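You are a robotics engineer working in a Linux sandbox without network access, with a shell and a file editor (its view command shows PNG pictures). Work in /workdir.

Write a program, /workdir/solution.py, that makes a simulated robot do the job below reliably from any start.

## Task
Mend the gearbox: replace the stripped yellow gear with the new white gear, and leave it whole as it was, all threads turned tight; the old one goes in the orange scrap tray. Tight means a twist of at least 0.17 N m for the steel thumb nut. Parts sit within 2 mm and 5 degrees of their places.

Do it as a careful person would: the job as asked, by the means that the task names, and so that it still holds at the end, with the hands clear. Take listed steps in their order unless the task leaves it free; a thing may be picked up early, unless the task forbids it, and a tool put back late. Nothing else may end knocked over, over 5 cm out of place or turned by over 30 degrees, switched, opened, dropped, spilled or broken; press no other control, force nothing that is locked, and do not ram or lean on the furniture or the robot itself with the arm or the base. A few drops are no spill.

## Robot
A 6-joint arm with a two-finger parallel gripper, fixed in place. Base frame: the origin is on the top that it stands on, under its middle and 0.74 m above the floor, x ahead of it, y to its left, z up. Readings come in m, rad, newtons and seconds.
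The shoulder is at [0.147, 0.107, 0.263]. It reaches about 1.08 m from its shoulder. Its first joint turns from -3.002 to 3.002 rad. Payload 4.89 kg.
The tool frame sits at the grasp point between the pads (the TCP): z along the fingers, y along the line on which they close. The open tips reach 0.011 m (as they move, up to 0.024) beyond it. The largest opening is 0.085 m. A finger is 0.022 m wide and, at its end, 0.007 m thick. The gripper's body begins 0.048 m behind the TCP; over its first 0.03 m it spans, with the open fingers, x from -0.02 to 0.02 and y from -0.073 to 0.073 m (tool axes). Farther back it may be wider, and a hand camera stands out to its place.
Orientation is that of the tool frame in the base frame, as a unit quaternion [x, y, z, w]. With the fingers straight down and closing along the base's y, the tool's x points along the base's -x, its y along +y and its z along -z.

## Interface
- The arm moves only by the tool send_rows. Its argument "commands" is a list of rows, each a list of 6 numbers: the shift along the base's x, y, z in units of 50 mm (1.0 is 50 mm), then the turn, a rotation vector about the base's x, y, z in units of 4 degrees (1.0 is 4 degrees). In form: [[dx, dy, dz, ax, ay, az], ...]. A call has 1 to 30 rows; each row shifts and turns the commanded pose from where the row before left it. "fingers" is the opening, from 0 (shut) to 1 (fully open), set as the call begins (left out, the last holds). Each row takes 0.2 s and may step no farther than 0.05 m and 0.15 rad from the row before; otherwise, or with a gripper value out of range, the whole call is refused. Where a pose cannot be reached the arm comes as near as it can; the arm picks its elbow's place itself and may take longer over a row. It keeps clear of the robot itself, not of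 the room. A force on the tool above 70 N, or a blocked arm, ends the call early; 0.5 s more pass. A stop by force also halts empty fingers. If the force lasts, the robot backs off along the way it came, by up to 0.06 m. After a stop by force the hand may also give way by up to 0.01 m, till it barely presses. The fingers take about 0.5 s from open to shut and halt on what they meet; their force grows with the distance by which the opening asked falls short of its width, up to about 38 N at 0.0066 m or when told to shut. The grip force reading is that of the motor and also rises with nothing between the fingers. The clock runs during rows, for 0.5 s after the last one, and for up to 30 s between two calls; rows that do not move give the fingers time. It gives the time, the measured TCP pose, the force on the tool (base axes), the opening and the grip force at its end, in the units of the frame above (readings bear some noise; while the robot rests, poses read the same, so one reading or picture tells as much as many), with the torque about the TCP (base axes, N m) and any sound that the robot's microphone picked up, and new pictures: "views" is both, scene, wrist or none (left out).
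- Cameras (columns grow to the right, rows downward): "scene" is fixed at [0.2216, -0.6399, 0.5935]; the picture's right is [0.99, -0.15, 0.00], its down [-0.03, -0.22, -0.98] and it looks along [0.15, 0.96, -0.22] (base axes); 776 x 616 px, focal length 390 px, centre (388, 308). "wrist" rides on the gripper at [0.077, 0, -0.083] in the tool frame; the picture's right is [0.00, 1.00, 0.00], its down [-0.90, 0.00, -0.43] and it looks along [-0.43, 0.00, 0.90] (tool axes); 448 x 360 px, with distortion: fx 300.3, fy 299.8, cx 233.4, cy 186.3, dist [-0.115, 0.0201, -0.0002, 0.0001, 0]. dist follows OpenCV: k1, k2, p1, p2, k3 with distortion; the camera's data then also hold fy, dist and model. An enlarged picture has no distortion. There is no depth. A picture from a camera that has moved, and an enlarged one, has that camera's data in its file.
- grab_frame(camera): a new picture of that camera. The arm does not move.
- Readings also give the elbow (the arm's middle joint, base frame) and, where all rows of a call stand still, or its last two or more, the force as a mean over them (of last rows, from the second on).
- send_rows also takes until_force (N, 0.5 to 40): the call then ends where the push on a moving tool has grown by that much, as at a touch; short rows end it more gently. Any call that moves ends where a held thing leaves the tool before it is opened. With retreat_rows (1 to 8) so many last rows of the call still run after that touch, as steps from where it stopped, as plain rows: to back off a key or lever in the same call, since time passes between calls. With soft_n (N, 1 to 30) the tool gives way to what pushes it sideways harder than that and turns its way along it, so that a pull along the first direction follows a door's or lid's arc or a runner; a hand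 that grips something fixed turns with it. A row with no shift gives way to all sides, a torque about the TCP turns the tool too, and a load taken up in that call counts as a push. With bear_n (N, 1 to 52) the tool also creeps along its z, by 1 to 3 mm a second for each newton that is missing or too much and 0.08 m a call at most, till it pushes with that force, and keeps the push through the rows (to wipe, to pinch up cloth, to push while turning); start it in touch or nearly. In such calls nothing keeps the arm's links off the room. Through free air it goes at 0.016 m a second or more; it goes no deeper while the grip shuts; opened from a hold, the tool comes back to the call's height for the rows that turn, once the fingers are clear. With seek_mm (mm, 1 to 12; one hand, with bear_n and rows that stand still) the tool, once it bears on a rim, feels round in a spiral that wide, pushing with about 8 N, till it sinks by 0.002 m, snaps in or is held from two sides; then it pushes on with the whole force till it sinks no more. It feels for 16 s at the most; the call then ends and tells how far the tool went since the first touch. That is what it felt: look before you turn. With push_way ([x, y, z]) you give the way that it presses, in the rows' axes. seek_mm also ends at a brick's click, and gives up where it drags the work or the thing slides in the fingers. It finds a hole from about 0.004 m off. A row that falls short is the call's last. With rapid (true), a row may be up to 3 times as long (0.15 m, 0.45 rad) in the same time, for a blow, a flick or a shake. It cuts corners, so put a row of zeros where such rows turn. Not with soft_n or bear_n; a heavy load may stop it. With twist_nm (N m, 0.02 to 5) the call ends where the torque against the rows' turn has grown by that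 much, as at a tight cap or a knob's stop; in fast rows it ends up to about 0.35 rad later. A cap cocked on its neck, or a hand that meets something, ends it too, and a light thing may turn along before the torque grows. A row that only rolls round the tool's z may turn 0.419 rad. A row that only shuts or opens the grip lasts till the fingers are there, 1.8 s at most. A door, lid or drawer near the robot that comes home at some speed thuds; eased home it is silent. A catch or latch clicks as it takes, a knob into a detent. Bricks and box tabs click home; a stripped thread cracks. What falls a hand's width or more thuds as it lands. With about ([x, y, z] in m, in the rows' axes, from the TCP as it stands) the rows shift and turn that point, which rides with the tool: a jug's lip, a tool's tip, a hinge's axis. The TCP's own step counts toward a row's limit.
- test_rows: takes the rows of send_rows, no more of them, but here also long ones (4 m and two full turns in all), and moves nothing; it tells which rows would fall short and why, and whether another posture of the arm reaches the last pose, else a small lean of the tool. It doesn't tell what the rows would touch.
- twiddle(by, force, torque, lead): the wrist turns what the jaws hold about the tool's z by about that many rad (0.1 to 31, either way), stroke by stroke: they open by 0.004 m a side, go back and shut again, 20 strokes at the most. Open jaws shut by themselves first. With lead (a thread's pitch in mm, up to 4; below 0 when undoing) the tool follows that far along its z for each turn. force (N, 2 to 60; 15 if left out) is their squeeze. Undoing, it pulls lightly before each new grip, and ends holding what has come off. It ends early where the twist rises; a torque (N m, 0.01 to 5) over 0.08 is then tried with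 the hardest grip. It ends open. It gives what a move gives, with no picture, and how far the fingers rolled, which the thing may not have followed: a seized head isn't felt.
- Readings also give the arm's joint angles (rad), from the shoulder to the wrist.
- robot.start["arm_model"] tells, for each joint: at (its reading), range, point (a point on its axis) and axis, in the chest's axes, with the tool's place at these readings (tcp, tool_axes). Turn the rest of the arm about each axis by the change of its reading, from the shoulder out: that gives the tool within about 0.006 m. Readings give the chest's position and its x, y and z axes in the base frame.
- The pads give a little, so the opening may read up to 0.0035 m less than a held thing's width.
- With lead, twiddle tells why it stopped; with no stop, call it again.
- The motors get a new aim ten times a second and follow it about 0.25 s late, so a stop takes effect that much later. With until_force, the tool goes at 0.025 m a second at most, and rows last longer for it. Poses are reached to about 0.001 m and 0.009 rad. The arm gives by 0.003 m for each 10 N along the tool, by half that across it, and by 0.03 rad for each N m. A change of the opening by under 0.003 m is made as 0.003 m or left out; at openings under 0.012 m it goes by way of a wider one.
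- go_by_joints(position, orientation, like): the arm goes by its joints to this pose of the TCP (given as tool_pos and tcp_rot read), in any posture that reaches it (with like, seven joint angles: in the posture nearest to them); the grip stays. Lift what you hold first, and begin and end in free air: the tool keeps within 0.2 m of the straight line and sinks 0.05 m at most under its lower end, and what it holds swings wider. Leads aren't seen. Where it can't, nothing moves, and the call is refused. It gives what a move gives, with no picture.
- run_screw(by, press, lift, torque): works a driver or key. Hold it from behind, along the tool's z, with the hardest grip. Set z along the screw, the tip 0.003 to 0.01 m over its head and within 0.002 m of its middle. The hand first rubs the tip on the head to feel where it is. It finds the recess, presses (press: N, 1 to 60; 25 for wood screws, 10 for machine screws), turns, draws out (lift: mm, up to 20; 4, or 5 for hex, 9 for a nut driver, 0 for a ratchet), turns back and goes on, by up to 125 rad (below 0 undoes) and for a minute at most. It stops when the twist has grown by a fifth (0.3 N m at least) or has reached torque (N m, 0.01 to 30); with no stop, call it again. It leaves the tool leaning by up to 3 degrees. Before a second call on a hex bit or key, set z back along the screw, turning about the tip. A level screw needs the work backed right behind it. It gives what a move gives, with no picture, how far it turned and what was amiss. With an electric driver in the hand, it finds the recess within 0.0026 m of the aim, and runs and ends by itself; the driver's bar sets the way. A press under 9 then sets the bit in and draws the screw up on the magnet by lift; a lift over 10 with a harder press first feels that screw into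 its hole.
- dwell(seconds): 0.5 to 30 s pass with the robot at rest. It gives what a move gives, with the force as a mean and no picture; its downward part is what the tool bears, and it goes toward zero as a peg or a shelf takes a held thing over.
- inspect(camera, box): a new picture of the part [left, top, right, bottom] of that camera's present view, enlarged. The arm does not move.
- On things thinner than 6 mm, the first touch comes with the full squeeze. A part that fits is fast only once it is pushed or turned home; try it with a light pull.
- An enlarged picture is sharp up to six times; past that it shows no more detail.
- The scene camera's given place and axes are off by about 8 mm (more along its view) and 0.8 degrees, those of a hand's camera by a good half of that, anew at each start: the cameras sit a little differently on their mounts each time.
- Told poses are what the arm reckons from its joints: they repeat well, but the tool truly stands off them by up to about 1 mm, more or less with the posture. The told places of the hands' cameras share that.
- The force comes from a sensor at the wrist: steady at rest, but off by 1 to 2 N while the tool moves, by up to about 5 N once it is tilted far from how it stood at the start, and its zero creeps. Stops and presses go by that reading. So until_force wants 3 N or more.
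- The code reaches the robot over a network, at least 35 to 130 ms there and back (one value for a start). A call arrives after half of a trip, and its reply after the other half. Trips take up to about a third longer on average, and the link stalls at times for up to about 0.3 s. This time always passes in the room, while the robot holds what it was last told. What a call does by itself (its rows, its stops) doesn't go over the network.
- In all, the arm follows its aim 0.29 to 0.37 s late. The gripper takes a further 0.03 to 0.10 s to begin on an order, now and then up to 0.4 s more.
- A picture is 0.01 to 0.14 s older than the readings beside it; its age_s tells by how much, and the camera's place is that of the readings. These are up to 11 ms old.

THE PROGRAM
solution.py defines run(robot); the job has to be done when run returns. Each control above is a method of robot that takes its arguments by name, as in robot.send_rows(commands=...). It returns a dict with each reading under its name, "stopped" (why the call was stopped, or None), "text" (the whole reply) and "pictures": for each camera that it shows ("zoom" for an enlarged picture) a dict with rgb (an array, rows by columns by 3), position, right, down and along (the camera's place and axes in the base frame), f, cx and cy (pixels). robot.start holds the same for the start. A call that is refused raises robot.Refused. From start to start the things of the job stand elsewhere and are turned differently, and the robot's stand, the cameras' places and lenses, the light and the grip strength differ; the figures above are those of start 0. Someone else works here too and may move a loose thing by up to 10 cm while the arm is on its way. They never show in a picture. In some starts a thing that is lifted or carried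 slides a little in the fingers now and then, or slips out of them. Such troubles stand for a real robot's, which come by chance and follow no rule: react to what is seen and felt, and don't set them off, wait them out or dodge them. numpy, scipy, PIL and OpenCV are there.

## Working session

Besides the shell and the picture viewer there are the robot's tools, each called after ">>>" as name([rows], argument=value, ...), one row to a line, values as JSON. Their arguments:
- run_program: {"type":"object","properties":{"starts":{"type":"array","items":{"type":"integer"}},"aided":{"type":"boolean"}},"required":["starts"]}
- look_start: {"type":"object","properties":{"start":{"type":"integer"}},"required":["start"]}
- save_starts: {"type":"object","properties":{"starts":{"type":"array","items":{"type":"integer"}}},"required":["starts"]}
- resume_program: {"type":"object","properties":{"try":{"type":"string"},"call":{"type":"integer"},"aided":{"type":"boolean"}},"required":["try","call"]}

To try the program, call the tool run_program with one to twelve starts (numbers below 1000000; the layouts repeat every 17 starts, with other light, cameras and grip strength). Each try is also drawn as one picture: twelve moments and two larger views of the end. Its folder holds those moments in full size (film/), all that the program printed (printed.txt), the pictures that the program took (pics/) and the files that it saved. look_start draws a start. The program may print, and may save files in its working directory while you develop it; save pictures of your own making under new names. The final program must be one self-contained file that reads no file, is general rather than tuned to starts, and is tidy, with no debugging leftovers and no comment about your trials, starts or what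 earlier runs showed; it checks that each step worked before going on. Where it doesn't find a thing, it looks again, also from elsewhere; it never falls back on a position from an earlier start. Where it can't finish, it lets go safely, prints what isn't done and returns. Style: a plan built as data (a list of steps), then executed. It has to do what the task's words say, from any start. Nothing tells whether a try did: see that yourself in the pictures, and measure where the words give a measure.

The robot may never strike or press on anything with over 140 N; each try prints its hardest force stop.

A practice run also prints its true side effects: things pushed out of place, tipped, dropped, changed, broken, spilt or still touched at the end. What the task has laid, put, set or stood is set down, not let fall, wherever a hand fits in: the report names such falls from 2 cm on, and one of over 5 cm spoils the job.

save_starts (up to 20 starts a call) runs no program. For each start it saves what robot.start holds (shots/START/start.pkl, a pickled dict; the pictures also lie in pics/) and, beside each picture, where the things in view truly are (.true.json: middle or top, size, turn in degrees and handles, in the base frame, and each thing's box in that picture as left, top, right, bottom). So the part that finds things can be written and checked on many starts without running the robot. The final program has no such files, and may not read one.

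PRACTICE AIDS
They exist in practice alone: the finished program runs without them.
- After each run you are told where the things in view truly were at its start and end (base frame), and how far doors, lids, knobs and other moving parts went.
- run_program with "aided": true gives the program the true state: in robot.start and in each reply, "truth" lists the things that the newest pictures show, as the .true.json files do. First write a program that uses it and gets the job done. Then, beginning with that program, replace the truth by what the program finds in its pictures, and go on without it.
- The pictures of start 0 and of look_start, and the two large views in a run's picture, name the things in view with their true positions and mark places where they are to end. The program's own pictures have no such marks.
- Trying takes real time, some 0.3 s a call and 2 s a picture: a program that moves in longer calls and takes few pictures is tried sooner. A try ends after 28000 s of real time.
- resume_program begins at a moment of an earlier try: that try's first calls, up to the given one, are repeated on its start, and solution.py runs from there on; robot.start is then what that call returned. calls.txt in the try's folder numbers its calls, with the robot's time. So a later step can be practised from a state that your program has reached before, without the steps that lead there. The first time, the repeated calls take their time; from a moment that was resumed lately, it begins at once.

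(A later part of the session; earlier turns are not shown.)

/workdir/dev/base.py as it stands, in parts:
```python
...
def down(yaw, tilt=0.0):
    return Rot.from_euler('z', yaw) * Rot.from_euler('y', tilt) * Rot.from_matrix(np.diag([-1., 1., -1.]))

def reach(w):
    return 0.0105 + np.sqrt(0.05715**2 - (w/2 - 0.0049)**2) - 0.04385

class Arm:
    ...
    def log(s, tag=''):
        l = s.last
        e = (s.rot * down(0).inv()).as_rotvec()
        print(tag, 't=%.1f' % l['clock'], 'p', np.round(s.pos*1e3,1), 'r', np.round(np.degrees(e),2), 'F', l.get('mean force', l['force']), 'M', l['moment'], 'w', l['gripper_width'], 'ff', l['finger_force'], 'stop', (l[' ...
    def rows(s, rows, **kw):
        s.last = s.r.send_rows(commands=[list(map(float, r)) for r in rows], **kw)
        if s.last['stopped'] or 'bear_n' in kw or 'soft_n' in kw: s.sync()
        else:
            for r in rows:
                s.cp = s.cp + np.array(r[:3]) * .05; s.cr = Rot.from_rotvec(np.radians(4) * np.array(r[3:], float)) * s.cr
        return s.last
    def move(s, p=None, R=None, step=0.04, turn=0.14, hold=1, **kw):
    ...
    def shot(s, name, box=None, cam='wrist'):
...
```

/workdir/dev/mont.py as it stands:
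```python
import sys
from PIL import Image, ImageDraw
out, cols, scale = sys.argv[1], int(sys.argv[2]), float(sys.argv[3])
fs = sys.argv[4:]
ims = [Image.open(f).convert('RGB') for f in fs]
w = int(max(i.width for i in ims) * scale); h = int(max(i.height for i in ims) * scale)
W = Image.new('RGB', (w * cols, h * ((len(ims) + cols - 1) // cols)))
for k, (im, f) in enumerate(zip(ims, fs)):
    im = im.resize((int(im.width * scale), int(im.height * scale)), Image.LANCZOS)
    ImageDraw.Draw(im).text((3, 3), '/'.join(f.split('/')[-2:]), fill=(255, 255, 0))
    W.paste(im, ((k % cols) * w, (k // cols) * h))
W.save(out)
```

>>> resume_program(try="005_start0", call=57, aided=true)

```text
start 0: the program ran to its end; ended at 632 s after 149 calls; force stops 0; side effects: none; picture: runs/006_start0/film.png
truly, at the start (base frame, m): new white gear middle [0.695, 0.044, 0.017], turned 160.0 degrees; black gear middle [0.564, 0.095, 0.059], turned 0.0 degrees; aluminium gear middle [0.534, 0.095, 0.068], turned 0.0 degrees; steel output gear middle [0.564, 0.095, 0.082], turned 0.0 degrees; blue gear cover middle [0.545, 0.095, 0.082], turned 0.0 degrees; red output disc middle [0.564, 0.095, 0.092], turned 0.0 degrees; steel thumb nut middle [0.485, 0.095, 0.093], turned 0.0 degrees; steel thumb nut middle [0.605, 0.095, 0.093], turned 0.0 degrees; stripped yellow gear middle [0.534, 0.095, 0.05], turned 0.0 degrees; gear scrap top [0.305, 0.165, 0.012], turned 0.0 degrees; gearbox housing middle [0.545, 0.095, 0.053], turned 0.0 degrees; green work board middle [0.545, 0.075, 0.009], turned 0.0 degrees
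truly, at the end (base frame, m): new white gear middle [0.695, 0.044, 0.017], turned 160.0 degrees; black gear middle [0.76, 0.04, 0.017], turned -1.0 degrees; aluminium gear middle [0.76, -0.04, 0.017], turned 0.0 degrees; steel output gear middle [0.69, -0.04, 0.022], turned 0.0 degrees; blue gear cover middle [0.4, -0.001, 0.012], turned 0.0 degrees; red output disc middle [0.564, -0.02, 0.013], turned 0.0 degrees; steel thumb nut middle [0.501, -0.041, 0.015], turned 0.0 degrees; steel thumb nut middle [0.629, -0.04, 0.015], turned 1.0 degrees; stripped yellow gear middle [0.76, 0.12, 0.017], turned -6.0 degrees; gear scrap top [0.305, 0.165, 0.012], turned 0.0 degrees; gearbox housing middle [0.544, 0.095, 0.053], turned 0.0 degrees; green work board middle [0.545, 0.075, 0.009], turned 0.0 degrees; gearbox leaflet middle [0.536, 0.359, 0.133], turned 0.0 degrees; orange scrap tray middle [0.305, 0.165, 0.021], turned 0.0 degrees
; the commanded pose now lies on the row's line, as far along as the tool got []
   fine [ 0.6  -0.5  -0.68] [ 0.34 -0.11  0.  ]
   fine [-0.8  -0.2   0.32] [-0.11  0.    0.  ]
   fine [0.4  0.8  0.52] [-0.11  0.    0.  ]
   fine [ 0.5  -0.5  -0.68] [-0.11  0.    0.  ]
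at black t=559.2 p [563.7  95.3  72.3] r [0.11 0.   0.  ] F [0.0, 1.4, 0.9] M [-0.21, 0.0, 0.0] w 0.0616 ff 0.0 stop  []
grip t=560.9 p [563.7  95.2  72.6] r [-0.11  0.   -0.11] F [-0.14, 1.36, 0.78] M [-0.23, -0.04, 0.0] w 0.0452 ff 37.7 stop  []
pull t=562.3 p [563.6  94.9  77.4] r [-0.11  0.   -0.11] F [0.75, 1.37, -0.95] M [-0.2, 0.09, -0.01] w 0.0452 ff 38.3 stop  []
pull t=563.8 p [563.3  94.9  82.7] r [-0.11  0.   -0.11] F [0.3, 1.53, 0.16] M [-0.23, 0.02, -0.02] w 0.0452 ff 38.0 stop  []
pull t=565.3 p [563.3  94.9  87.4] r [-0.11  0.   -0.11] F [0.48, 1.32, -0.44] M [-0.19, 0.1, -0.02] w 0.0452 ff 37.7 stop  []
low t=570.2 p [760.2  40.   36.8] r [-0.11  0.   -0.11] F [0.2, 1.0, 1.1] M [-0.16, 0.02, 0.0] w 0.0452 ff 37.3 stop  []
touch t=572.8 p [760.5  39.9  30.7] r [-0.11  0.   -0.11] F [0.0, 1.5, 1.9] M [-0.18, 0.02, 0.01] w 0.0452 ff 37.9 stop stopped in row 10: the force on the tool changed by as much as was asked; the commanded pose now lies on the row's line, as far along as the tool got []
   fine [ 0.4  -0.2   0.49] [0.11 0.   0.11]
   fine [ 0.4  -0.2   0.29] [0.11 0.   0.11]
   fine [-0.4   0.   -1.01] [0.11 0.   0.11]
   fine [-0.5   0.    0.39] [0.11 0.   0.11]
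at yellow t=584.0 p [532.7  95.2  63.4] r [ 0.34 -0.11  0.34] F [0.2, 1.2, 0.2] M [-0.17, 0.03, 0.01] w 0.0628 ff 0.1 stop  []
grip t=585.7 p [532.6  95.2  63.9] r [ 0.34 -0.11  0.34] F [-0.33, 1.07, 1.06] M [-0.11, -0.07, 0.0] w 0.0472 ff 37.9 stop  []
pull t=587.2 p [532.2  94.9  68.5] r [0.34 0.   0.34] F [0.28, 1.51, -0.47] M [-0.21, 0.03, -0.01] w 0.0472 ff 37.4 stop  []
pull t=588.6 p [532.3  95.   73.4] r [ 0.34 -0.11  0.34] F [0.56, 0.88, -0.78] M [-0.16, 0.09, -0.02] w 0.0472 ff 37.9 stop  []
pull t=590.1 p [532.3  95.1  78.3] r [ 0.34 -0.11  0.34] F [-0.01, 0.32, -0.45] M [-0.05, 0.0, -0.01] w 0.0472 ff 37.6 stop  []
low t=595.1 p [759.9 120.8  36.8] r [ 0.11 -0.23 -0.11] F [0.4, 1.9, -0.8] M [-0.28, 0.05, 0.0] w 0.0468 ff 38.3 stop  []
touch t=597.4 p [759.9 120.7  31.4] r [ 0.11 -0.11 -0.11] F [0.0, 0.6, 0.8] M [-0.11, 0.02, 0.0] w 0.0468 ff 38.4 stop stopped in row 9: the force on the tool changed by as much as was asked; the commanded pose now lies on the row's line, as far along as the tool got []
```

```bash
cd /workdir/runs/006_start0; head -62 printed.txt | cut -c1-150; python3 ../../dev/mont.py ../../v/a.png 4 1.1 nut0_handz.png cover0.png cover_hand.png cover_handz.png steel0z.png steel_handz.png alu0z.png alu_handz.png black0z.png black_handz.png yellow0z.png yellow_handz.png; python3 ../../dev/mont.py ../../v/b.png 4 1.1 bare*.png
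```

```text
low t=264.1 p [500.9 -40.8  39.6] r [ 0.11 -0.11  0.23] F [0.0, 1.0, -0.1] M [-0.15, -0.01, 0.01] w 0.0236 ff 37.5 stop  []
touch t=266.7 p [500.9 -40.9  31.8] r [ 0.11 -0.11  0.23] F [0.1, 0.6, 0.7] M [-0.11, 0.03, 0.01] w 0.0236 ff 38.3 stop stopped in row 11: the force o
   fine [0.6 0.  0. ] [ 0.   -0.23  0.34]
   fine [-0.9  0.1  0.2] [-0.11 -0.11 -0.23]
   fine [0.4 0.  0.3] [-0.11 -0.11 -0.23]
   fine [-0.7  0.   0.1] [0.   0.46 0.34]
   fine [-0.4 -0.3  0. ] [-0.11 -0.11  0.34]
   fine [-0.2  0.9 -0.2] [-0.11 -0.11 -0.23]
   fine [-0.3 -0.4 -0.1] [ 0.   -0.11 -0.23]
   fine [-0.1 -0.5  0. ] [0.46 0.23 0.23]
at nut t=281.2 p [602.9  94.1 113.9] r [ 0.11 -0.34 -0.23] F [0.0, 1.0, 0.2] M [-0.14, -0.02, 0.0] w 0.036 ff 0.0 stop  []
tw t=345.6 p [604.6  94.5 116.9] r [  0.77  -0.15 149.4 ] F [0.47, 1.18, -0.53] M [-0.2, 0.06, 0.0] w 0.0352 ff 0.1 stop  []
['chest axes: [[1.0, 0.0, 0.0], [0.0, 1.0, 0.0], [0.0, 0.0, 1.0]]', 'fingers rolled: -15.184', 'strokes: 6']
tw t=419.6 p [604.3  94.7 119.5] r [  0.62   0.77 148.67] F [0.5, 0.84, -0.02] M [-0.13, 0.04, 0.0] w 0.0352 ff 0.0 stop  []
['chest axes: [[1.0, 0.0, 0.0], [0.0, 1.0, 0.0], [0.0, 0.0, 1.0]]', 'fingers rolled: -15.708', 'strokes: 6']
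tw t=464.6 p [604.7  94.6 125. ] r [  0.62   0.62 148.42] F [0.1, 0.9, 0.1] M [-0.14, 0.01, -0.01] w 0.0236 ff 37.9 stop it has come off its thread an
['fingers rolled: -9.425', 'strokes: 4', 'stopped: it has come off its thread and is still held']
low t=472.0 p [629.4 -39.9  40.2] r [0.23 0.   0.34] F [0.3, 0.0, 0.9] M [-0.01, 0.05, 0.01] w 0.0236 ff 38.1 stop  []
touch t=474.2 p [629.5 -39.9  35.2] r [0.23 0.11 0.34] F [0.7, 0.7, 0.7] M [-0.12, 0.1, 0.01] w 0.0236 ff 37.8 stop stopped in row 8: the force on the
   fine [-0.4  0.2 -0.1] [0.23 0.   0.11]
   fine [ 0.9  0.2 -0.2] [-0.23  0.11  0.23]
   fine [-0.5  0.5  0.8] [0.34 0.   0.23]
   fine [ 0.4 -1.  -0.2] [-0.23  0.11 -0.34]
at cover t=484.6 p [544.5  94.6 101.1] r [-0.34 -0.11 -0.23] F [0.9, 1.6, -0.3] M [-0.24, 0.14, -0.01] w 0.0452 ff 0.0 stop  []
grip t=486.3 p [544.5  94.6 101.1] r [-0.34 -0.11 -0.23] F [0.65, 1.34, 0.03] M [-0.28, 0.13, 0.01] w 0.03 ff 37.7 stop  []
pull t=487.8 p [544.5  94.6 104.3] r [-0.34 -0.11 -0.23] F [0.58, 1.13, -0.83] M [-0.18, 0.11, -0.01] w 0.03 ff 38.0 stop  []
pull t=489.3 p [544.5  94.6 108.9] r [-0.34 -0.11 -0.23] F [1.19, 0.58, -1.47] M [-0.1, 0.17, -0.03] w 0.03 ff 37.8 stop  []
pull t=490.7 p [544.3  94.7 113.4] r [-0.34 -0.11 -0.23] F [0.67, 0.6, -1.17] M [-0.09, 0.05, -0.03] w 0.03 ff 37.8 stop  []
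pull t=492.2 p [544.   94.8 117.1] r [-0.34 -0.11 -0.23] F [0.06, 0.72, -0.64] M [-0.1, 0.0, -0.03] w 0.03 ff 37.4 stop  []
pull t=493.7 p [544.3  94.7 121.6] r [-0.34 -0.11 -0.23] F [0.9, 1.05, -0.92] M [-0.14, 0.11, -0.02] w 0.03 ff 38.0 stop  []
low t=498.3 p [ 4.001e+02 -4.000e-01  3.710e+01] r [-0.34 -0.11 -0.23] F [0.6, 0.8, -0.7] M [-0.12, 0.08, 0.0] w 0.03 ff 37.6 stop  []
touch t=500.4 p [ 4.001e+02 -3.000e-01  3.160e+01] r [-0.34 -0.11 -0.23] F [1.3, -0.1, 0.8] M [0.01, 0.18, 0.01] w 0.03 ff 37.6 stop stopped in row 8:
   fine [ 0.8 -0.4 -0.2] [-0.23 -0.11  0.11]
   fine [-0.4 -0.2 -0.4] [-0.23 -0.11  0.11]
   fine [0.1 0.7 0.6] [ 0.34  0.23 -0.34]
   fine [-0.2  0.  -0.5] [ 0.34  0.23 -0.34]
at steel t=510.9 p [563.3  94.9  92.4] r [ 0.34  0.23 -0.23] F [0.8, 0.9, -0.4] M [-0.12, 0.1, 0.0] w 0.0556 ff 0.0 stop  []
grip t=512.6 p [563.5  94.6  92.1] r [ 0.23  0.23 -0.23] F [0.53, 0.6, 0.33] M [-0.13, 0.03, 0.01] w 0.0392 ff 37.8 stop  []
pull t=514.1 p [563.4  94.9  96.3] r [ 0.34  0.23 -0.23] F [0.81, 0.76, -1.12] M [-0.08, 0.14, -0.02] w 0.0392 ff 37.9 stop  []
pull t=515.5 p [563.3  95.1 101.8] r [ 0.34  0.23 -0.23] F [0.3, 1.75, -1.0] M [-0.24, 0.05, -0.02] w 0.0392 ff 37.9 stop  []
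pull t=517.0 p [563.2  95.  106.8] r [ 0.34  0.23 -0.23] F [0.43, 1.47, -1.15] M [-0.22, 0.02, -0.03] w 0.0392 ff 38.4 stop  []
low t=521.8 p [690.3 -39.9  37.7] r [0.23 0.   0.34] F [0.5, 1.1, -0.9] M [-0.16, 0.07, 0.01] w 0.0392 ff 38.4 stop  []
touch t=524.0 p [690.2 -39.8  32.3] r [0.23 0.   0.34] F [-0.2, 0.4, -0.1] M [-0.08, -0.01, 0.0] w 0.0392 ff 37.4 stop stopped in row 8: the force on 
   fine [0.3  0.5  0.04] [ 0.34 -0.11  0.23]
   fine [ 0.1  -0.6   0.14] [-0.23  0.    0.23]
   fine [0.2  0.4  0.44] [-0.23  0.    0.23]
   fine [0.2  0.3  0.54] [ 0.34 -0.11 -0.34]
at alu t=534.7 p [533.1  95.6  83. ] r [0.23 0.   0.34] F [-0.1, 0.7, 0.9] M [-0.1, -0.01, 0.0] w 0.0592 ff 0.1 stop  []
grip t=536.4 p [533.1  95.2  83.2] r [0.11 0.   0.  ] F [-0.1, 0.78, 1.07] M [-0.19, -0.04, -0.02] w 0.0432 ff 37.7 stop  []
pull t=537.9 p [532.9  95.2  87.9] r [0.11 0.   0.  ] F [0.77, 0.28, 0.04] M [-0.03, 0.1, -0.01] w 0.0432 ff 38.3 stop  []
pull t=539.3 p [533.   95.2  92.6] r [0.11 0.   0.  ] F [0.55, 1.14, 0.27] M [-0.16, 0.11, -0.02] w 0.0432 ff 37.4 stop  []
pull t=540.8 p [532.9  95.3  98.1] r [0.11 0.   0.  ] F [-0.2, 1.1, -0.89] M [-0.15, -0.06, -0.02] w 0.0432 ff 37.5 stop  []
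low t=546.0 p [759.1 -40.   36.5] r [0.11 0.   0.  ] F [0.5, 1.1, -0.7] M [-0.17, 0.07, 0.0] w 0.0432 ff 37.3 stop  []
touch t=548.3 p [759.3 -40.   32.1] r [0.11 0.   0.  ] F [-0.2, 0.6, 0.5] M [-0.09, -0.03, 0.01] w 0.0432 ff 37.7 stop stopped in row 8: the force on 
   fine [ 0.6  -0.5  -0.68] [ 0.34 -0.11  0.  ]
   fine [-0.8  -0.2   0.32] [-0.11  0.    0.  ]
   fine [0.4  0.8  0.52] [-0.11  0.    0.  ]
   fine [ 0.5  -0.5  -0.68] [-0.11  0.    0.  ]
at black t=559.2 p [563.7  95.3  72.3] r [0.11 0.   0.  ] F [0.0, 1.4, 0.9] M [-0.21, 0.0, 0.0] w 0.0616 ff 0.0 stop  []
grip t=560.9 p [563.7  95.2  72.6] r [-0.11  0.   -0.11] F [-0.14, 1.36, 0.78] M [-0.23, -0.04, 0.0] w 0.0452 ff 37.7 stop  []
pull t=562.3 p [563.6  94.9  77.4] r [-0.11  0.   -0.11] F [0.75, 1.37, -0.95] M [-0.2, 0.09, -0.01] w 0.0452 ff 38.3 stop  []
pull t=563.8 p [563.3  94.9  82.7] r [-0.11  0.   -0.11] F [0.3, 1.53, 0.16] M [-0.23, 0.02, -0.02] w 0.0452 ff 38.0 stop  []
```

View /workdir/v/a.png

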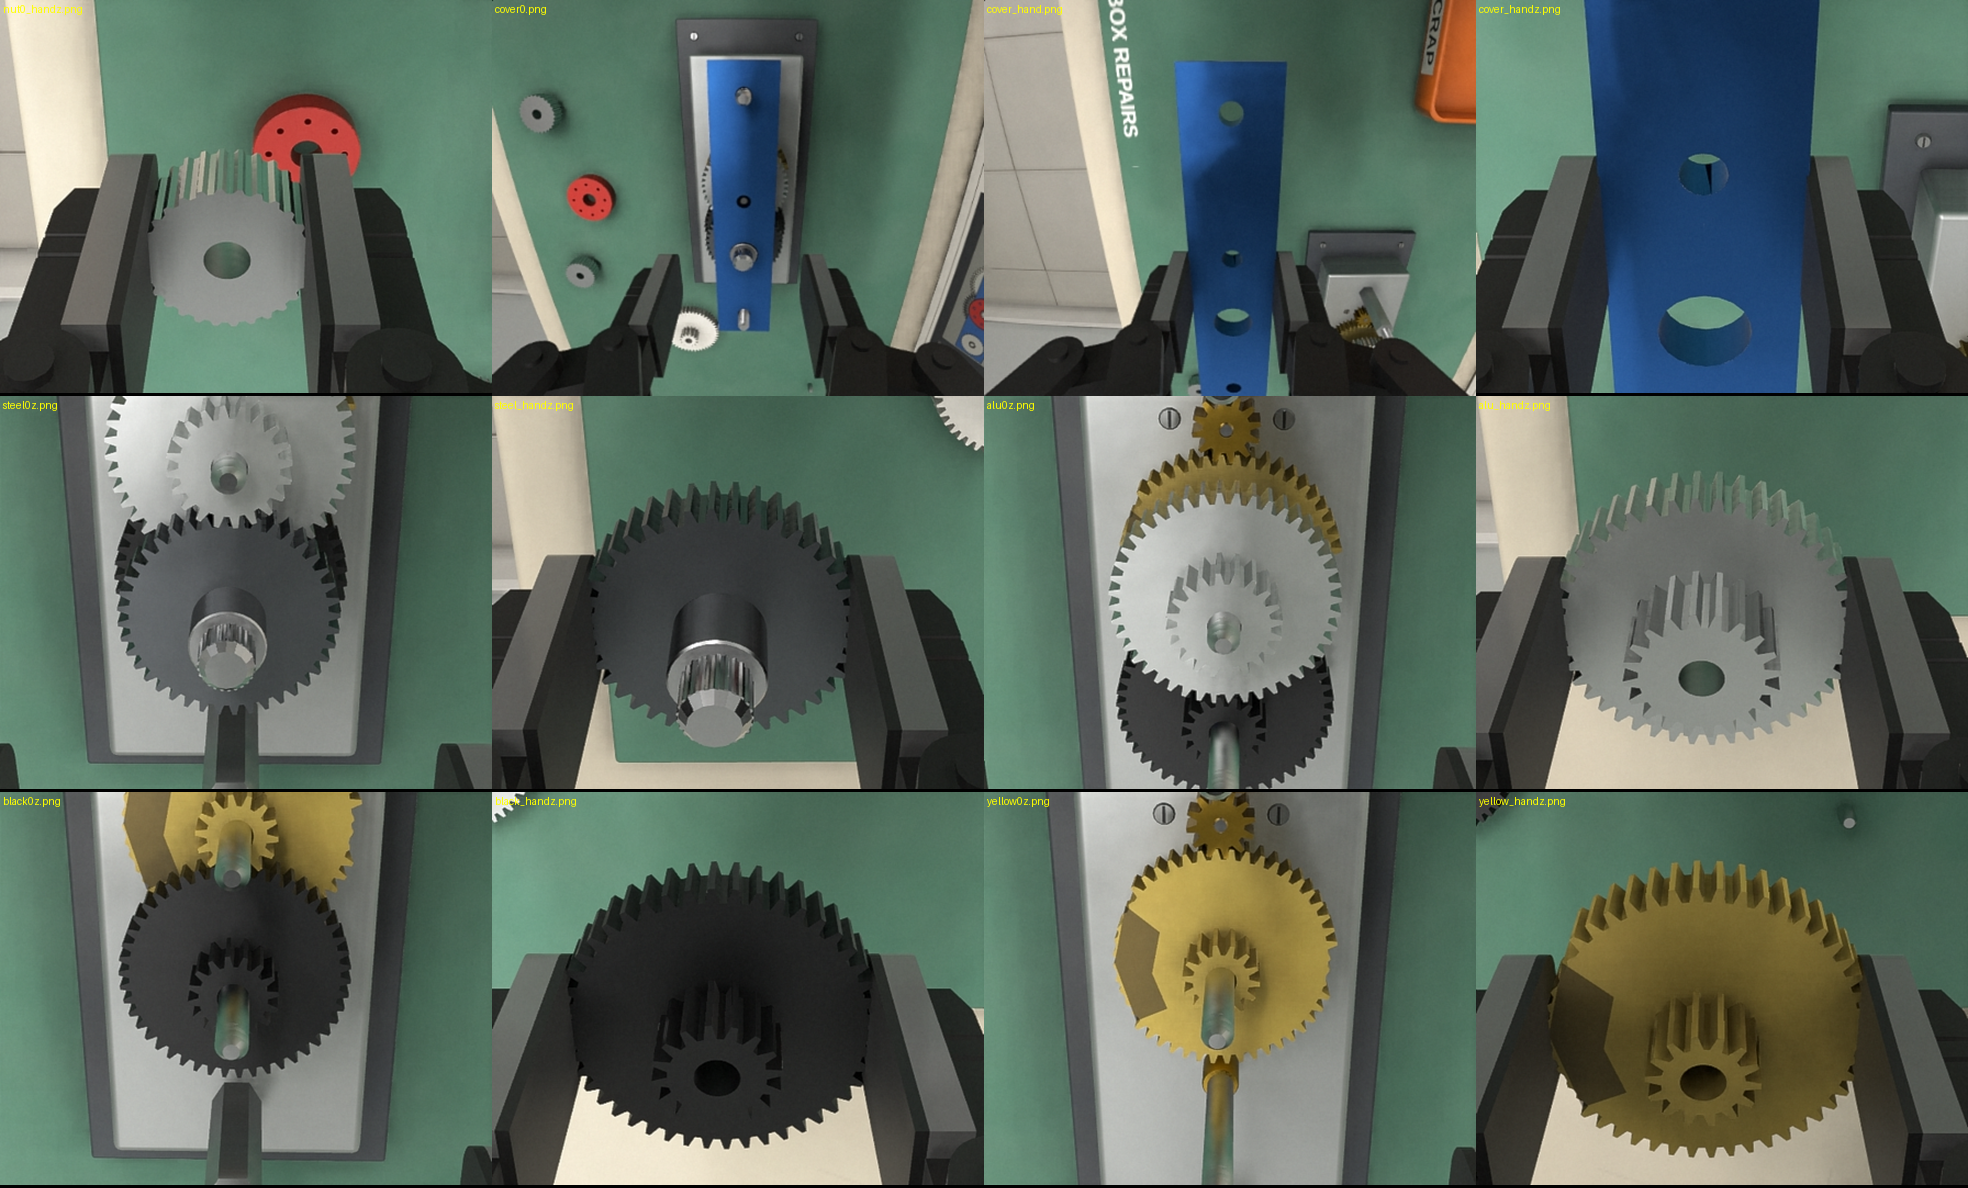

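View /workdir/v/b.png

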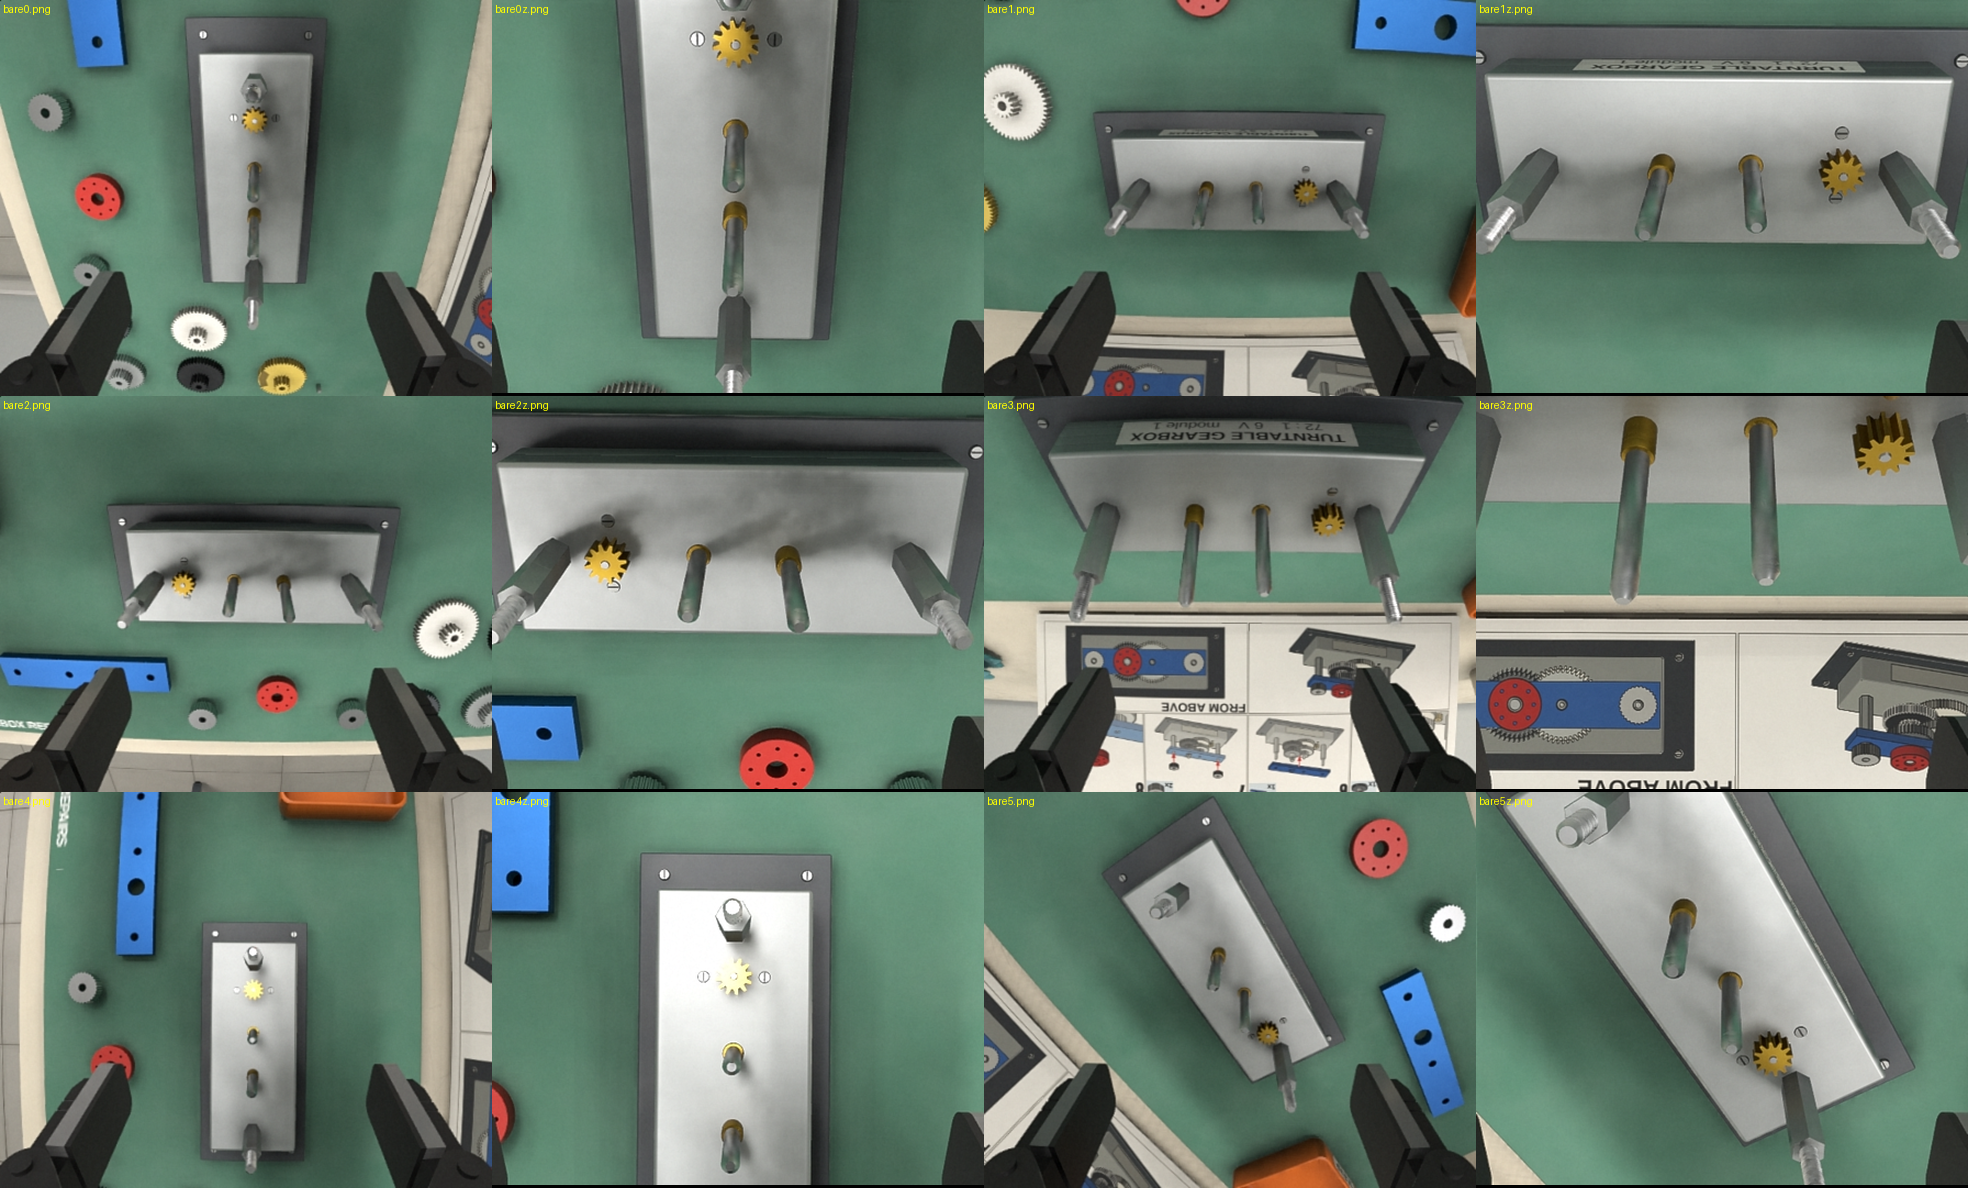

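```bash
cd /workdir; cat dev/base.py > solution.py; cat >> solution.py <<'EOF'

def run(robot):
    a = Arm(robot)
    np.set_printoptions(suppress=True)
    def err():
        return np.r_[(a.pos - a.cp) * 1e3, np.degrees((a.rot * a.cr.inv()).as_rotvec())].round(2)
    for ax in range(3):
        for sg in (1, -1):
            for i in range(6):
                r = np.zeros(6); r[ax] = sg * 0.0003 / 0.05
                a.rows([r]); print('step', ax, sg, (a.cp*1e3).round(2), err())
    for ax in (4, 5):
        for sg in (1, -1):
            for i in range(5):
                r = np.zeros(6); r[ax] = sg * 0.2 / 4
                a.rows([r]); print('step', ax, sg, err())
    a.move([0.695, 0.044, 0.12], down(0), fingers=0.063/0.085)
    a.move([0.695, 0.044, 0.0105 + reach(0.047)], down(0)); a.log('at white')
    a.rows([[0]*6]*4, fingers=0); a.log('grip')
    a.move([0.695, 0.044, 0.15])
    a.move([0.5335, 0.095, 0.15]); a.shot('white_hand'); a.shot('white_handz', [143,170,323,314])
    def trial(dx, dy, yaw):
        print('TRIAL', dx, dy, yaw)
        a.move([0.5332+dx, 0.095+dy, 0.13], down(np.radians(yaw)))
        a.move([0.5332+dx, 0.095+dy, 0.111]); a.log(' hover')
        a.move([0.5332+dx, 0.095+dy, 0.098], step=0.001, hold=2, until_force=6); a.log(' in')
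        if not a.last['stopped']:
            a.move([0.5332+dx, 0.095+dy, 0.055], step=0.002, hold=0, until_force=6); a.log(' home')
        a.move(a.cp * [1,1,0] + [0,0,0.13], step=0.01)
    for y in (0, 2, 4, 6): trial(0, 0, y)
    for d in (0.001, -0.001, 0.002, -0.002): trial(0, d, 0)
    for d in (0.001, -0.001, 0.002, -0.002, 0.003, -0.003): trial(d, 0, 0)
EOF
```

```text
(no output)
```

>>> resume_program(try="006_start0", call=149, aided=true)

```text
start 0: the program ran to its end; ended at 691 s after 119 calls; force stops 0; side effects: gear new is still touched; picture: runs/007_start0/film.png
truly, at the start (base frame, m): new white gear middle [0.695, 0.044, 0.017], turned 160.0 degrees; black gear middle [0.564, 0.095, 0.059], turned 0.0 degrees; aluminium gear middle [0.534, 0.095, 0.068], turned 0.0 degrees; steel output gear middle [0.564, 0.095, 0.082], turned 0.0 degrees; blue gear cover middle [0.545, 0.095, 0.082], turned 0.0 degrees; red output disc middle [0.564, 0.095, 0.092], turned 0.0 degrees; steel thumb nut middle [0.485, 0.095, 0.093], turned 0.0 degrees; steel thumb nut middle [0.605, 0.095, 0.093], turned 0.0 degrees; stripped yellow gear middle [0.534, 0.095, 0.05], turned 0.0 degrees; gear scrap top [0.305, 0.165, 0.012], turned 0.0 degrees; gearbox housing middle [0.545, 0.095, 0.053], turned 0.0 degrees; green work board middle [0.545, 0.075, 0.009], turned 0.0 degrees
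truly, at the end (base frame, m): new white gear middle [0.53, 0.095, 0.116], turned 160.0 degrees; black gear middle [0.563, 0.095, 0.059], turned -1.0 degrees; aluminium gear middle [0.533, 0.095, 0.068], turned 0.0 degrees; steel output gear middle [0.563, 0.095, 0.082], turned -1.0 degrees; blue gear cover middle [0.544, 0.095, 0.082], turned 0.0 degrees; red output disc middle [0.564, -0.02, 0.013], turned 0.0 degrees; steel thumb nut middle [0.501, -0.041, 0.015], turned 0.0 degrees; steel thumb nut middle [0.619, 0.013, 0.015], turned 66.0 degrees; stripped yellow gear middle [0.533, 0.095, 0.05], turned 0.0 degrees; gear scrap top [0.305, 0.165, 0.012], turned 0.0 degrees; gearbox housing middle [0.544, 0.095, 0.053], turned 0.0 degrees; green work board middle [0.545, 0.075, 0.009], turned 0.0 degrees; gearbox leaflet middle [0.536, 0.359, 0.133], turned 0.0 degrees; orange scrap tray middle [0.305, 0.165, 0.021], turned 0.0 degrees
s line, as far along as the tool got []
TRIAL 0.001 0 0
 hover t=661.2 p [533.9  95.  110.8] r [ 0.23  0.46 -0.23] F [0.3, 1.3, 0.4] M [-0.18, 0.04, 0.01] w 0.0472 ff 37.6 stop  []
 in t=663.0 p [534.3  95.1 109.2] r [ 0.23  0.46 -0.23] F [0.0, 1.5, 0.8] M [-0.24, -0.02, 0.01] w 0.0472 ff 37.3 stop stopped in row 6: the force on the tool changed by as much as was asked; the commanded pose now lies on the row's line, as far along as the tool got []
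TRIAL -0.001 0 0
 hover t=666.6 p [531.7  95.6 110.9] r [ 0.23 -0.11 -0.23] F [0.2, 1.8, 0.4] M [-0.25, 0.02, 0.0] w 0.0472 ff 37.6 stop  []
 in t=668.4 p [532.3  95.5 108.9] r [ 0.11 -0.11 -0.23] F [0.8, 0.5, 0.8] M [-0.1, 0.09, 0.02] w 0.0472 ff 37.5 stop stopped in row 6: the force on the tool changed by as much as was asked; the commanded pose now lies on the row's line, as far along as the tool got []
TRIAL 0.002 0 0
 hover t=672.0 p [534.7  95.  110.4] r [ 0.23 -0.11  0.34] F [0.5, 1.1, 0.2] M [-0.18, 0.07, 0.01] w 0.0472 ff 37.8 stop  []
 in t=673.7 p [535.   95.1 109.1] r [ 0.23 -0.11  0.34] F [0.0, 1.7, 2.1] M [-0.26, 0.01, 0.0] w 0.0472 ff 37.4 stop stopped in row 6: the force on the tool changed by as much as was asked; the commanded pose now lies on the row's line, as far along as the tool got []
TRIAL -0.002 0 0
 hover t=677.3 p [530.8  94.4 111.2] r [-0.34  0.   -0.23] F [-0.4, 1.3, -0.5] M [-0.19, -0.07, 0.0] w 0.0472 ff 37.6 stop  []
 in t=679.4 p [530.9  94.4 108.7] r [-0.34  0.   -0.23] F [0.3, 1.1, 0.6] M [-0.16, 0.02, 0.0] w 0.0472 ff 37.7 stop stopped in row 7: the force on the tool changed by as much as was asked; the commanded pose now lies on the row's line, as far along as the tool got []
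TRIAL 0.003 0 0
 hover t=683.0 p [535.6  95.  110.4] r [0.11 0.   0.23] F [-0.2, 1.3, -0.1] M [-0.2, 0.13, 0.02] w 0.0472 ff 37.5 stop  []
 in t=684.4 p [535.7  94.9 109.2] r [0.11 0.   0.23] F [-0.3, 1.4, 0.8] M [-0.21, 0.07, 0.02] w 0.0472 ff 37.3 stop stopped in row 4: the force on the tool changed by as much as was asked; the commanded pose now lies on the row's line, as far along as the tool got []
TRIAL -0.003 0 0
 hover t=688.0 p [530.5  95.5 110.9] r [ 0.11 -0.11  0.34] F [0.6, 1.1, 0.5] M [-0.16, 0.08, 0.0] w 0.0472 ff 37.3 stop  []
 in t=689.9 p [530.6  95.5 108.8] r [0.11 0.   0.23] F [0.5, 1.6, 0.6] M [-0.24, 0.05, 0.01] w 0.0472 ff 37.7 stop stopped in row 6: the force on the tool changed by as much as was asked; the commanded pose now lies on the row's line, as far along as the tool got []
```

```bash
cd /workdir; cut -c1-150 runs/007_start0/printed.txt
```

```text
step 0 1 [555.4 135.4 149.8] [ 0.   -0.2   0.    0.11  0.04 -0.  ]
step 0 1 [555.7 135.4 149.8] [-0.3  -0.2   0.1   0.11  0.04 -0.  ]
step 0 1 [556.  135.4 149.8] [ 0.5  -0.6  -0.1   0.11  0.04 -0.  ]
step 0 1 [556.3 135.4 149.8] [ 0.2  -0.5  -0.1   0.11  0.04 -0.  ]
step 0 1 [556.6 135.4 149.8] [-0.1  -0.5  -0.1   0.11  0.04 -0.  ]
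step 0 1 [556.9 135.4 149.8] [ 0.7   0.4  -0.1   0.11  0.04 -0.  ]
step 0 -1 [556.6 135.4 149.8] [ 1.    0.4  -0.1   0.11  0.04 -0.  ]
step 0 -1 [556.3 135.4 149.8] [ 0.2   0.6  -0.2   0.11  0.04 -0.  ]
step 0 -1 [556.  135.4 149.8] [ 0.5   0.5  -0.1   0.11  0.04 -0.  ]
step 0 -1 [555.7 135.4 149.8] [ 0.8   0.5  -0.2   0.11  0.04 -0.  ]
step 0 -1 [555.4 135.4 149.8] [ 0.2  -0.4  -0.3   0.11  0.04 -0.  ]
step 0 -1 [555.1 135.4 149.8] [ 0.5  -0.2  -0.5   0.11  0.04 -0.  ]
step 1 1 [555.1 135.7 149.8] [ 0.5  -0.5  -0.4   0.11  0.04 -0.  ]
step 1 1 [555.1 136.  149.8] [ 0.4   0.3  -0.4   0.11  0.04 -0.  ]
step 1 1 [555.1 136.3 149.8] [ 0.4  -0.1  -0.4   0.11  0.04 -0.  ]
step 1 1 [555.1 136.6 149.8] [ 0.4  -0.4  -0.4   0.11  0.04 -0.  ]
step 1 1 [555.1 136.9 149.8] [ 0.6   0.3  -0.2   0.11  0.04 -0.  ]
step 1 1 [555.1 137.2 149.8] [ 0.6   0.   -0.2   0.11  0.04 -0.  ]
step 1 -1 [555.1 136.9 149.8] [ 0.6   0.3  -0.2   0.11  0.04 -0.  ]
step 1 -1 [555.1 136.6 149.8] [ 0.6  -0.3  -0.4   0.11  0.04 -0.  ]
step 1 -1 [555.1 136.3 149.8] [ 0.6  -0.1  -0.3   0.11  0.04 -0.  ]
step 1 -1 [555.1 136.  149.8] [ 0.6   0.2  -0.3   0.11  0.04 -0.  ]
step 1 -1 [555.1 135.7 149.8] [ 0.6   0.5  -0.3   0.11  0.04 -0.  ]
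step 1 -1 [555.1 135.4 149.8] [ 0.6   0.   -0.5   0.11  0.04 -0.  ]
step 2 1 [555.1 135.4 150.1] [ 0.6   0.1  -0.8   0.11  0.04 -0.  ]
step 2 1 [555.1 135.4 150.4] [ 0.3  -0.2  -0.4   0.11  0.04 -0.  ]
step 2 1 [555.1 135.4 150.7] [ 0.4  -0.2  -0.6   0.11  0.04 -0.  ]
step 2 1 [555.1 135.4 151. ] [ 0.3  -0.2  -0.9   0.11  0.04 -0.  ]
step 2 1 [555.1 135.4 151.3] [ 0.4  -0.2  -1.2   0.11  0.04 -0.  ]
step 2 1 [555.1 135.4 151.6] [ 0.4  -0.1  -0.1   0.11  0.04 -0.  ]
step 2 -1 [555.1 135.4 151.3] [ 0.4  -0.1   0.1   0.11  0.04 -0.  ]
step 2 -1 [555.1 135.4 151. ] [ 0.3  -0.1  -0.7   0.11  0.04 -0.  ]
step 2 -1 [555.1 135.4 150.7] [ 0.3  -0.1  -0.4   0.11  0.04 -0.  ]
step 2 -1 [555.1 135.4 150.4] [ 0.3  -0.1  -0.1   0.11  0.04 -0.  ]
step 2 -1 [555.1 135.4 150.1] [ 0.3  -0.1   0.2   0.11  0.04 -0.  ]
step 2 -1 [555.1 135.4 149.8] [ 0.4   0.1  -0.4   0.11  0.04 -0.  ]
step 4 1 [ 0.4   0.1  -0.4   0.11 -0.16 -0.  ]
step 4 1 [ 0.5   0.1  -0.4   0.15  0.15 -0.  ]
step 4 1 [ 0.5   0.1  -0.5   0.15 -0.05 -0.  ]
step 4 1 [ 0.5   0.1  -0.4   0.15 -0.25 -0.  ]
step 4 1 [ 0.5   0.1  -0.5   0.19  0.06 -0.01]
step 4 -1 [ 0.6   0.1  -0.5   0.19  0.26 -0.  ]
step 4 -1 [ 0.5   0.1  -0.5   0.15 -0.05 -0.  ]
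step 4 -1 [ 0.5   0.1  -0.5   0.15  0.15 -0.  ]
step 4 -1 [ 0.4   0.1  -0.5   0.11 -0.16 -0.  ]
step 4 -1 [ 0.4   0.1  -0.5   0.11  0.04 -0.  ]
step 5 1 [ 0.4   0.1  -0.6   0.11  0.04  0.27]
step 5 1 [ 0.4   0.1  -0.5   0.11  0.04  0.11]
step 5 1 [ 0.4   0.1  -0.6   0.11  0.05 -0.09]
step 5 1 [ 0.4   0.1  -0.6   0.11  0.05  0.28]
step 5 1 [ 0.3   0.1  -0.6   0.11  0.05  0.08]
step 5 -1 [ 0.4   0.1  -0.6   0.11  0.05  0.28]
step 5 -1 [ 0.4   0.1  -0.6   0.11  0.05  0.48]
step 5 -1 [ 0.3   0.1  -0.6   0.11  0.04  0.11]
step 5 -1 [ 0.4   0.1  -0.6   0.11  0.04  0.31]
step 5 -1 [ 0.3   0.1  -0.6   0.11  0.04  0.51]
at white t=610.3 p [695.5  44.3  30.9] r [-0.23 -0.11  0.11] F [-0.3, 2.4, 0.4] M [-0.36, -0.05, 0.0] w 0.064 ff 0.0 stop  []
grip t=612.0 p [695.4  44.4  30.7] r [-0.23 -0.23  0.11] F [-0.01, 1.72, 0.35] M [-0.24, 0.02, 0.0] w 0.0472 ff 37.6 stop  []
TRIAL 0 0 0
 hover t=617.7 p [533.5  95.6 110.5] r [-0.23 -0.23  0.11] F [-0.5, 0.9, 0.6] M [-0.13, -0.08, 0.01] w 0.0472 ff 37.7 stop  []
 in t=619.4 p [533.6  95.6 109.2] r [-0.23 -0.23  0.11] F [0.2, 1.5, 2.0] M [-0.24, 0.03, 0.0] w 0.0472 ff 37.8 stop stopped in row 6: the force on th
TRIAL 0 0 2
 hover t=623.1 p [532.6  94.9 110.5] r [0.34 0.11 2.06] F [0.5, 1.1, 0.2] M [-0.16, 0.06, 0.02] w 0.0472 ff 37.5 stop  []
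 in t=624.9 p [532.9  94.8 108.8] r [0.34 0.11 2.06] F [0.6, 1.0, 1.4] M [-0.15, 0.06, 0.01] w 0.0472 ff 38.2 stop stopped in row 6: the force on the 
TRIAL 0 0 4
 hover t=628.5 p [533.2  95.  110.6] r [-0.23  0.23  4.24] F [-0.2, 1.3, 0.2] M [-0.19, -0.03, 0.01] w 0.0472 ff 37.3 stop  []
 in t=630.2 p [533.5  94.8 109.2] r [-0.23  0.23  4.24] F [-0.4, 1.0, 1.2] M [-0.15, -0.06, 0.01] w 0.0472 ff 37.8 stop stopped in row 6: the force on
TRIAL 0 0 6
 hover t=633.9 p [532.6  94.8 110.4] r [ 0.23 -0.34  5.73] F [0.2, 1.0, -0.8] M [-0.14, 0.03, 0.0] w 0.0472 ff 37.7 stop  []
 in t=635.6 p [532.8  95.2 108.8] r [ 0.23 -0.34  5.73] F [0.2, 0.7, 0.6] M [-0.12, 0.02, 0.01] w 0.0472 ff 37.8 stop stopped in row 6: the force on t
TRIAL 0 0.001 0
 hover t=639.3 p [533.4  96.2 110.6] r [-0.34  0.23  0.34] F [0.4, 0.6, 0.0] M [-0.11, 0.06, 0.01] w 0.0472 ff 37.7 stop  []
 in t=641.1 p [533.5  96.  109.2] r [-0.34  0.23  0.34] F [-0.2, 1.1, 1.0] M [-0.15, -0.03, 0.02] w 0.0472 ff 37.6 stop stopped in row 6: the force on
TRIAL 0 -0.001 0
 hover t=644.7 p [533.1  94.2 110.6] r [ 0.23 -0.11 -0.23] F [0.2, 1.4, -0.4] M [-0.2, 0.02, 0.01] w 0.0472 ff 37.7 stop  []
 in t=646.5 p [533.1  93.8 108.8] r [ 0.11 -0.11 -0.23] F [0.4, 1.1, 0.9] M [-0.18, 0.05, 0.01] w 0.0472 ff 37.4 stop stopped in row 6: the force on t
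TRIAL 0 0.002 0
 hover t=650.1 p [533.2  97.2 110.7] r [ 0.23 -0.11 -0.23] F [0.1, 1.2, 0.8] M [-0.19, 0.01, 0.01] w 0.0472 ff 37.7 stop  []
 in t=652.1 p [533.   96.9 108.9] r [ 0.23 -0.11 -0.23] F [0.6, 1.2, 0.0] M [-0.18, 0.06, 0.01] w 0.0472 ff 37.8 stop stopped in row 7: the force on t
TRIAL 0 -0.002 0
 hover t=655.7 p [533.6  92.7 110.7] r [-0.34  0.    0.34] F [-0.4, 1.6, -0.2] M [-0.24, -0.05, 0.02] w 0.0472 ff 37.6 stop  []
 in t=657.5 p [533.7  92.8 109.1] r [-0.34 -0.11  0.34] F [0.3, 1.0, 0.7] M [-0.16, 0.03, 0.01] w 0.0472 ff 37.4 stop stopped in row 6: the force on t
TRIAL 0.001 0 0
 hover t=661.2 p [533.9  95.  110.8] r [ 0.23  0.46 -0.23] F [0.3, 1.3, 0.4] M [-0.18, 0.04, 0.01] w 0.0472 ff 37.6 stop  []
 in t=663.0 p [534.3  95.1 109.2] r [ 0.23  0.46 -0.23] F [0.0, 1.5, 0.8] M [-0.24, -0.02, 0.01] w 0.0472 ff 37.3 stop stopped in row 6: the force on 
TRIAL -0.001 0 0
 hover t=666.6 p [531.7  95.6 110.9] r [ 0.23 -0.11 -0.23] F [0.2, 1.8, 0.4] M [-0.25, 0.02, 0.0] w 0.0472 ff 37.6 stop  []
 in t=668.4 p [532.3  95.5 108.9] r [ 0.11 -0.11 -0.23] F [0.8, 0.5, 0.8] M [-0.1, 0.09, 0.02] w 0.0472 ff 37.5 stop stopped in row 6: the force on th
TRIAL 0.002 0 0
 hover t=672.0 p [534.7  95.  110.4] r [ 0.23 -0.11  0.34] F [0.5, 1.1, 0.2] M [-0.18, 0.07, 0.01] w 0.0472 ff 37.8 stop  []
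 in t=673.7 p [535.   95.1 109.1] r [ 0.23 -0.11  0.34] F [0.0, 1.7, 2.1] M [-0.26, 0.01, 0.0] w 0.0472 ff 37.4 stop stopped in row 6: the force on th
TRIAL -0.002 0 0
 hover t=677.3 p [530.8  94.4 111.2] r [-0.34  0.   -0.23] F [-0.4, 1.3, -0.5] M [-0.19, -0.07, 0.0] w 0.0472 ff 37.6 stop  []
 in t=679.4 p [530.9  94.4 108.7] r [-0.34  0.   -0.23] F [0.3, 1.1, 0.6] M [-0.16, 0.02, 0.0] w 0.0472 ff 37.7 stop stopped in row 7: the force on th
TRIAL 0.003 0 0
 hover t=683.0 p [535.6  95.  110.4] r [0.11 0.   0.23] F [-0.2, 1.3, -0.1] M [-0.2, 0.13, 0.02] w 0.0472 ff 37.5 stop  []
 in t=684.4 p [535.7  94.9 109.2] r [0.11 0.   0.23] F [-0.3, 1.4, 0.8] M [-0.21, 0.07, 0.02] w 0.0472 ff 37.3 stop stopped in row 4: the force on the
TRIAL -0.003 0 0
 hover t=688.0 p [530.5  95.5 110.9] r [ 0.11 -0.11  0.34] F [0.6, 1.1, 0.5] M [-0.16, 0.08, 0.0] w 0.0472 ff 37.3 stop  []
 in t=689.9 p [530.6  95.5 108.8] r [0.11 0.   0.23] F [0.5, 1.6, 0.6] M [-0.24, 0.05, 0.01] w 0.0472 ff 37.7 stop stopped in row 6: the force on the 
```

```bash
cd /workdir; wc -l runs/006_start0/calls.txt runs/007_start0/calls.txt; sed -n '1,3p;55,62p;145,152p' runs/006_start0/calls.txt; tail -2 runs/006_start0/calls.txt; echo; sed -n '1,2p;55,100p;145,152p' runs/007_start0/calls.txt | paste - - - -;  echo; sed -n '55,100p' runs/006_start0/calls.txt | paste - - - -
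```

```text
 206 runs/006_start0/calls.txt
 268 runs/007_start0/calls.txt
 474 total
1 3.5 s send_rows
2 3.6 s grab_frame
3 3.7 s inspect
55 238.5 s inspect
56 256.6 s twiddle
57 256.7 s inspect
58 257.8 s send_rows
59 262.4 s send_rows
60 262.5 s grab_frame
61 262.6 s inspect
62 264.1 s send_rows
145 548.3 s send_rows
146 549.8 s send_rows
147 551.2 s send_rows
148 553.3 s send_rows
149 553.4 s grab_frame
150 553.4 s inspect
151 554.7 s send_rows
152 555.8 s send_rows
205 627.1 s inspect
206 631.8 s send_rows

1 3.5 s send_rows	2 3.6 s grab_frame	55 238.5 s inspect	56 256.6 s twiddle
57 256.7 s inspect	58 257.8 s send_rows	59 262.4 s send_rows	60 262.5 s grab_frame
61 262.6 s inspect	62 264.1 s send_rows	63 266.0 s send_rows	64 267.5 s send_rows
65 269.0 s send_rows	66 270.8 s send_rows	67 271.9 s send_rows	68 273.0 s send_rows
69 274.1 s send_rows	70 275.1 s send_rows	71 276.2 s send_rows	72 277.3 s send_rows
73 278.4 s send_rows	74 279.4 s send_rows	75 280.5 s send_rows	76 346.6 s twiddle
77 421.9 s twiddle	78 467.1 s twiddle	79 468.1 s send_rows	80 471.5 s send_rows
81 471.5 s grab_frame	82 471.6 s inspect	83 473.1 s send_rows	84 474.2 s send_rows
85 475.7 s send_rows	86 477.2 s send_rows	87 479.1 s send_rows	88 479.1 s grab_frame
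89 480.4 s send_rows	90 481.5 s send_rows	91 482.5 s send_rows	92 483.6 s send_rows
93 484.7 s send_rows	94 486.4 s send_rows	95 487.8 s send_rows	96 489.3 s send_rows
97 490.8 s send_rows	98 492.2 s send_rows	99 493.7 s send_rows	100 494.8 s send_rows
145 552.5 s send_rows	146 554.2 s send_rows	147 555.7 s send_rows	148 557.7 s send_rows
149 557.8 s grab_frame	150 558.7 s send_rows	151 559.6 s send_rows	152 560.5 s send_rows

55 238.5 s inspect	56 256.6 s twiddle	57 256.7 s inspect	58 257.8 s send_rows
59 262.4 s send_rows	60 262.5 s grab_frame	61 262.6 s inspect	62 264.1 s send_rows
63 266.7 s send_rows	64 268.2 s send_rows	65 269.7 s send_rows	66 271.6 s send_rows
67 272.6 s send_rows	68 273.7 s send_rows	69 274.8 s send_rows	70 275.9 s send_rows
71 276.9 s send_rows	72 278.0 s send_rows	73 279.1 s send_rows	74 280.1 s send_rows
75 281.2 s send_rows	76 345.6 s twiddle	77 419.6 s twiddle	78 464.6 s twiddle
79 465.7 s send_rows	80 470.3 s send_rows	81 470.4 s grab_frame	82 470.5 s inspect
83 472.0 s send_rows	84 474.2 s send_rows	85 475.7 s send_rows	86 477.1 s send_rows
87 479.0 s send_rows	88 479.1 s grab_frame	89 480.4 s send_rows	90 481.4 s send_rows
91 482.5 s send_rows	92 483.6 s send_rows	93 484.6 s send_rows	94 486.3 s send_rows
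95 487.8 s send_rows	96 489.3 s send_rows	97 490.7 s send_rows	98 492.2 s send_rows
99 493.7 s send_rows	100 494.8 s send_rows		
```

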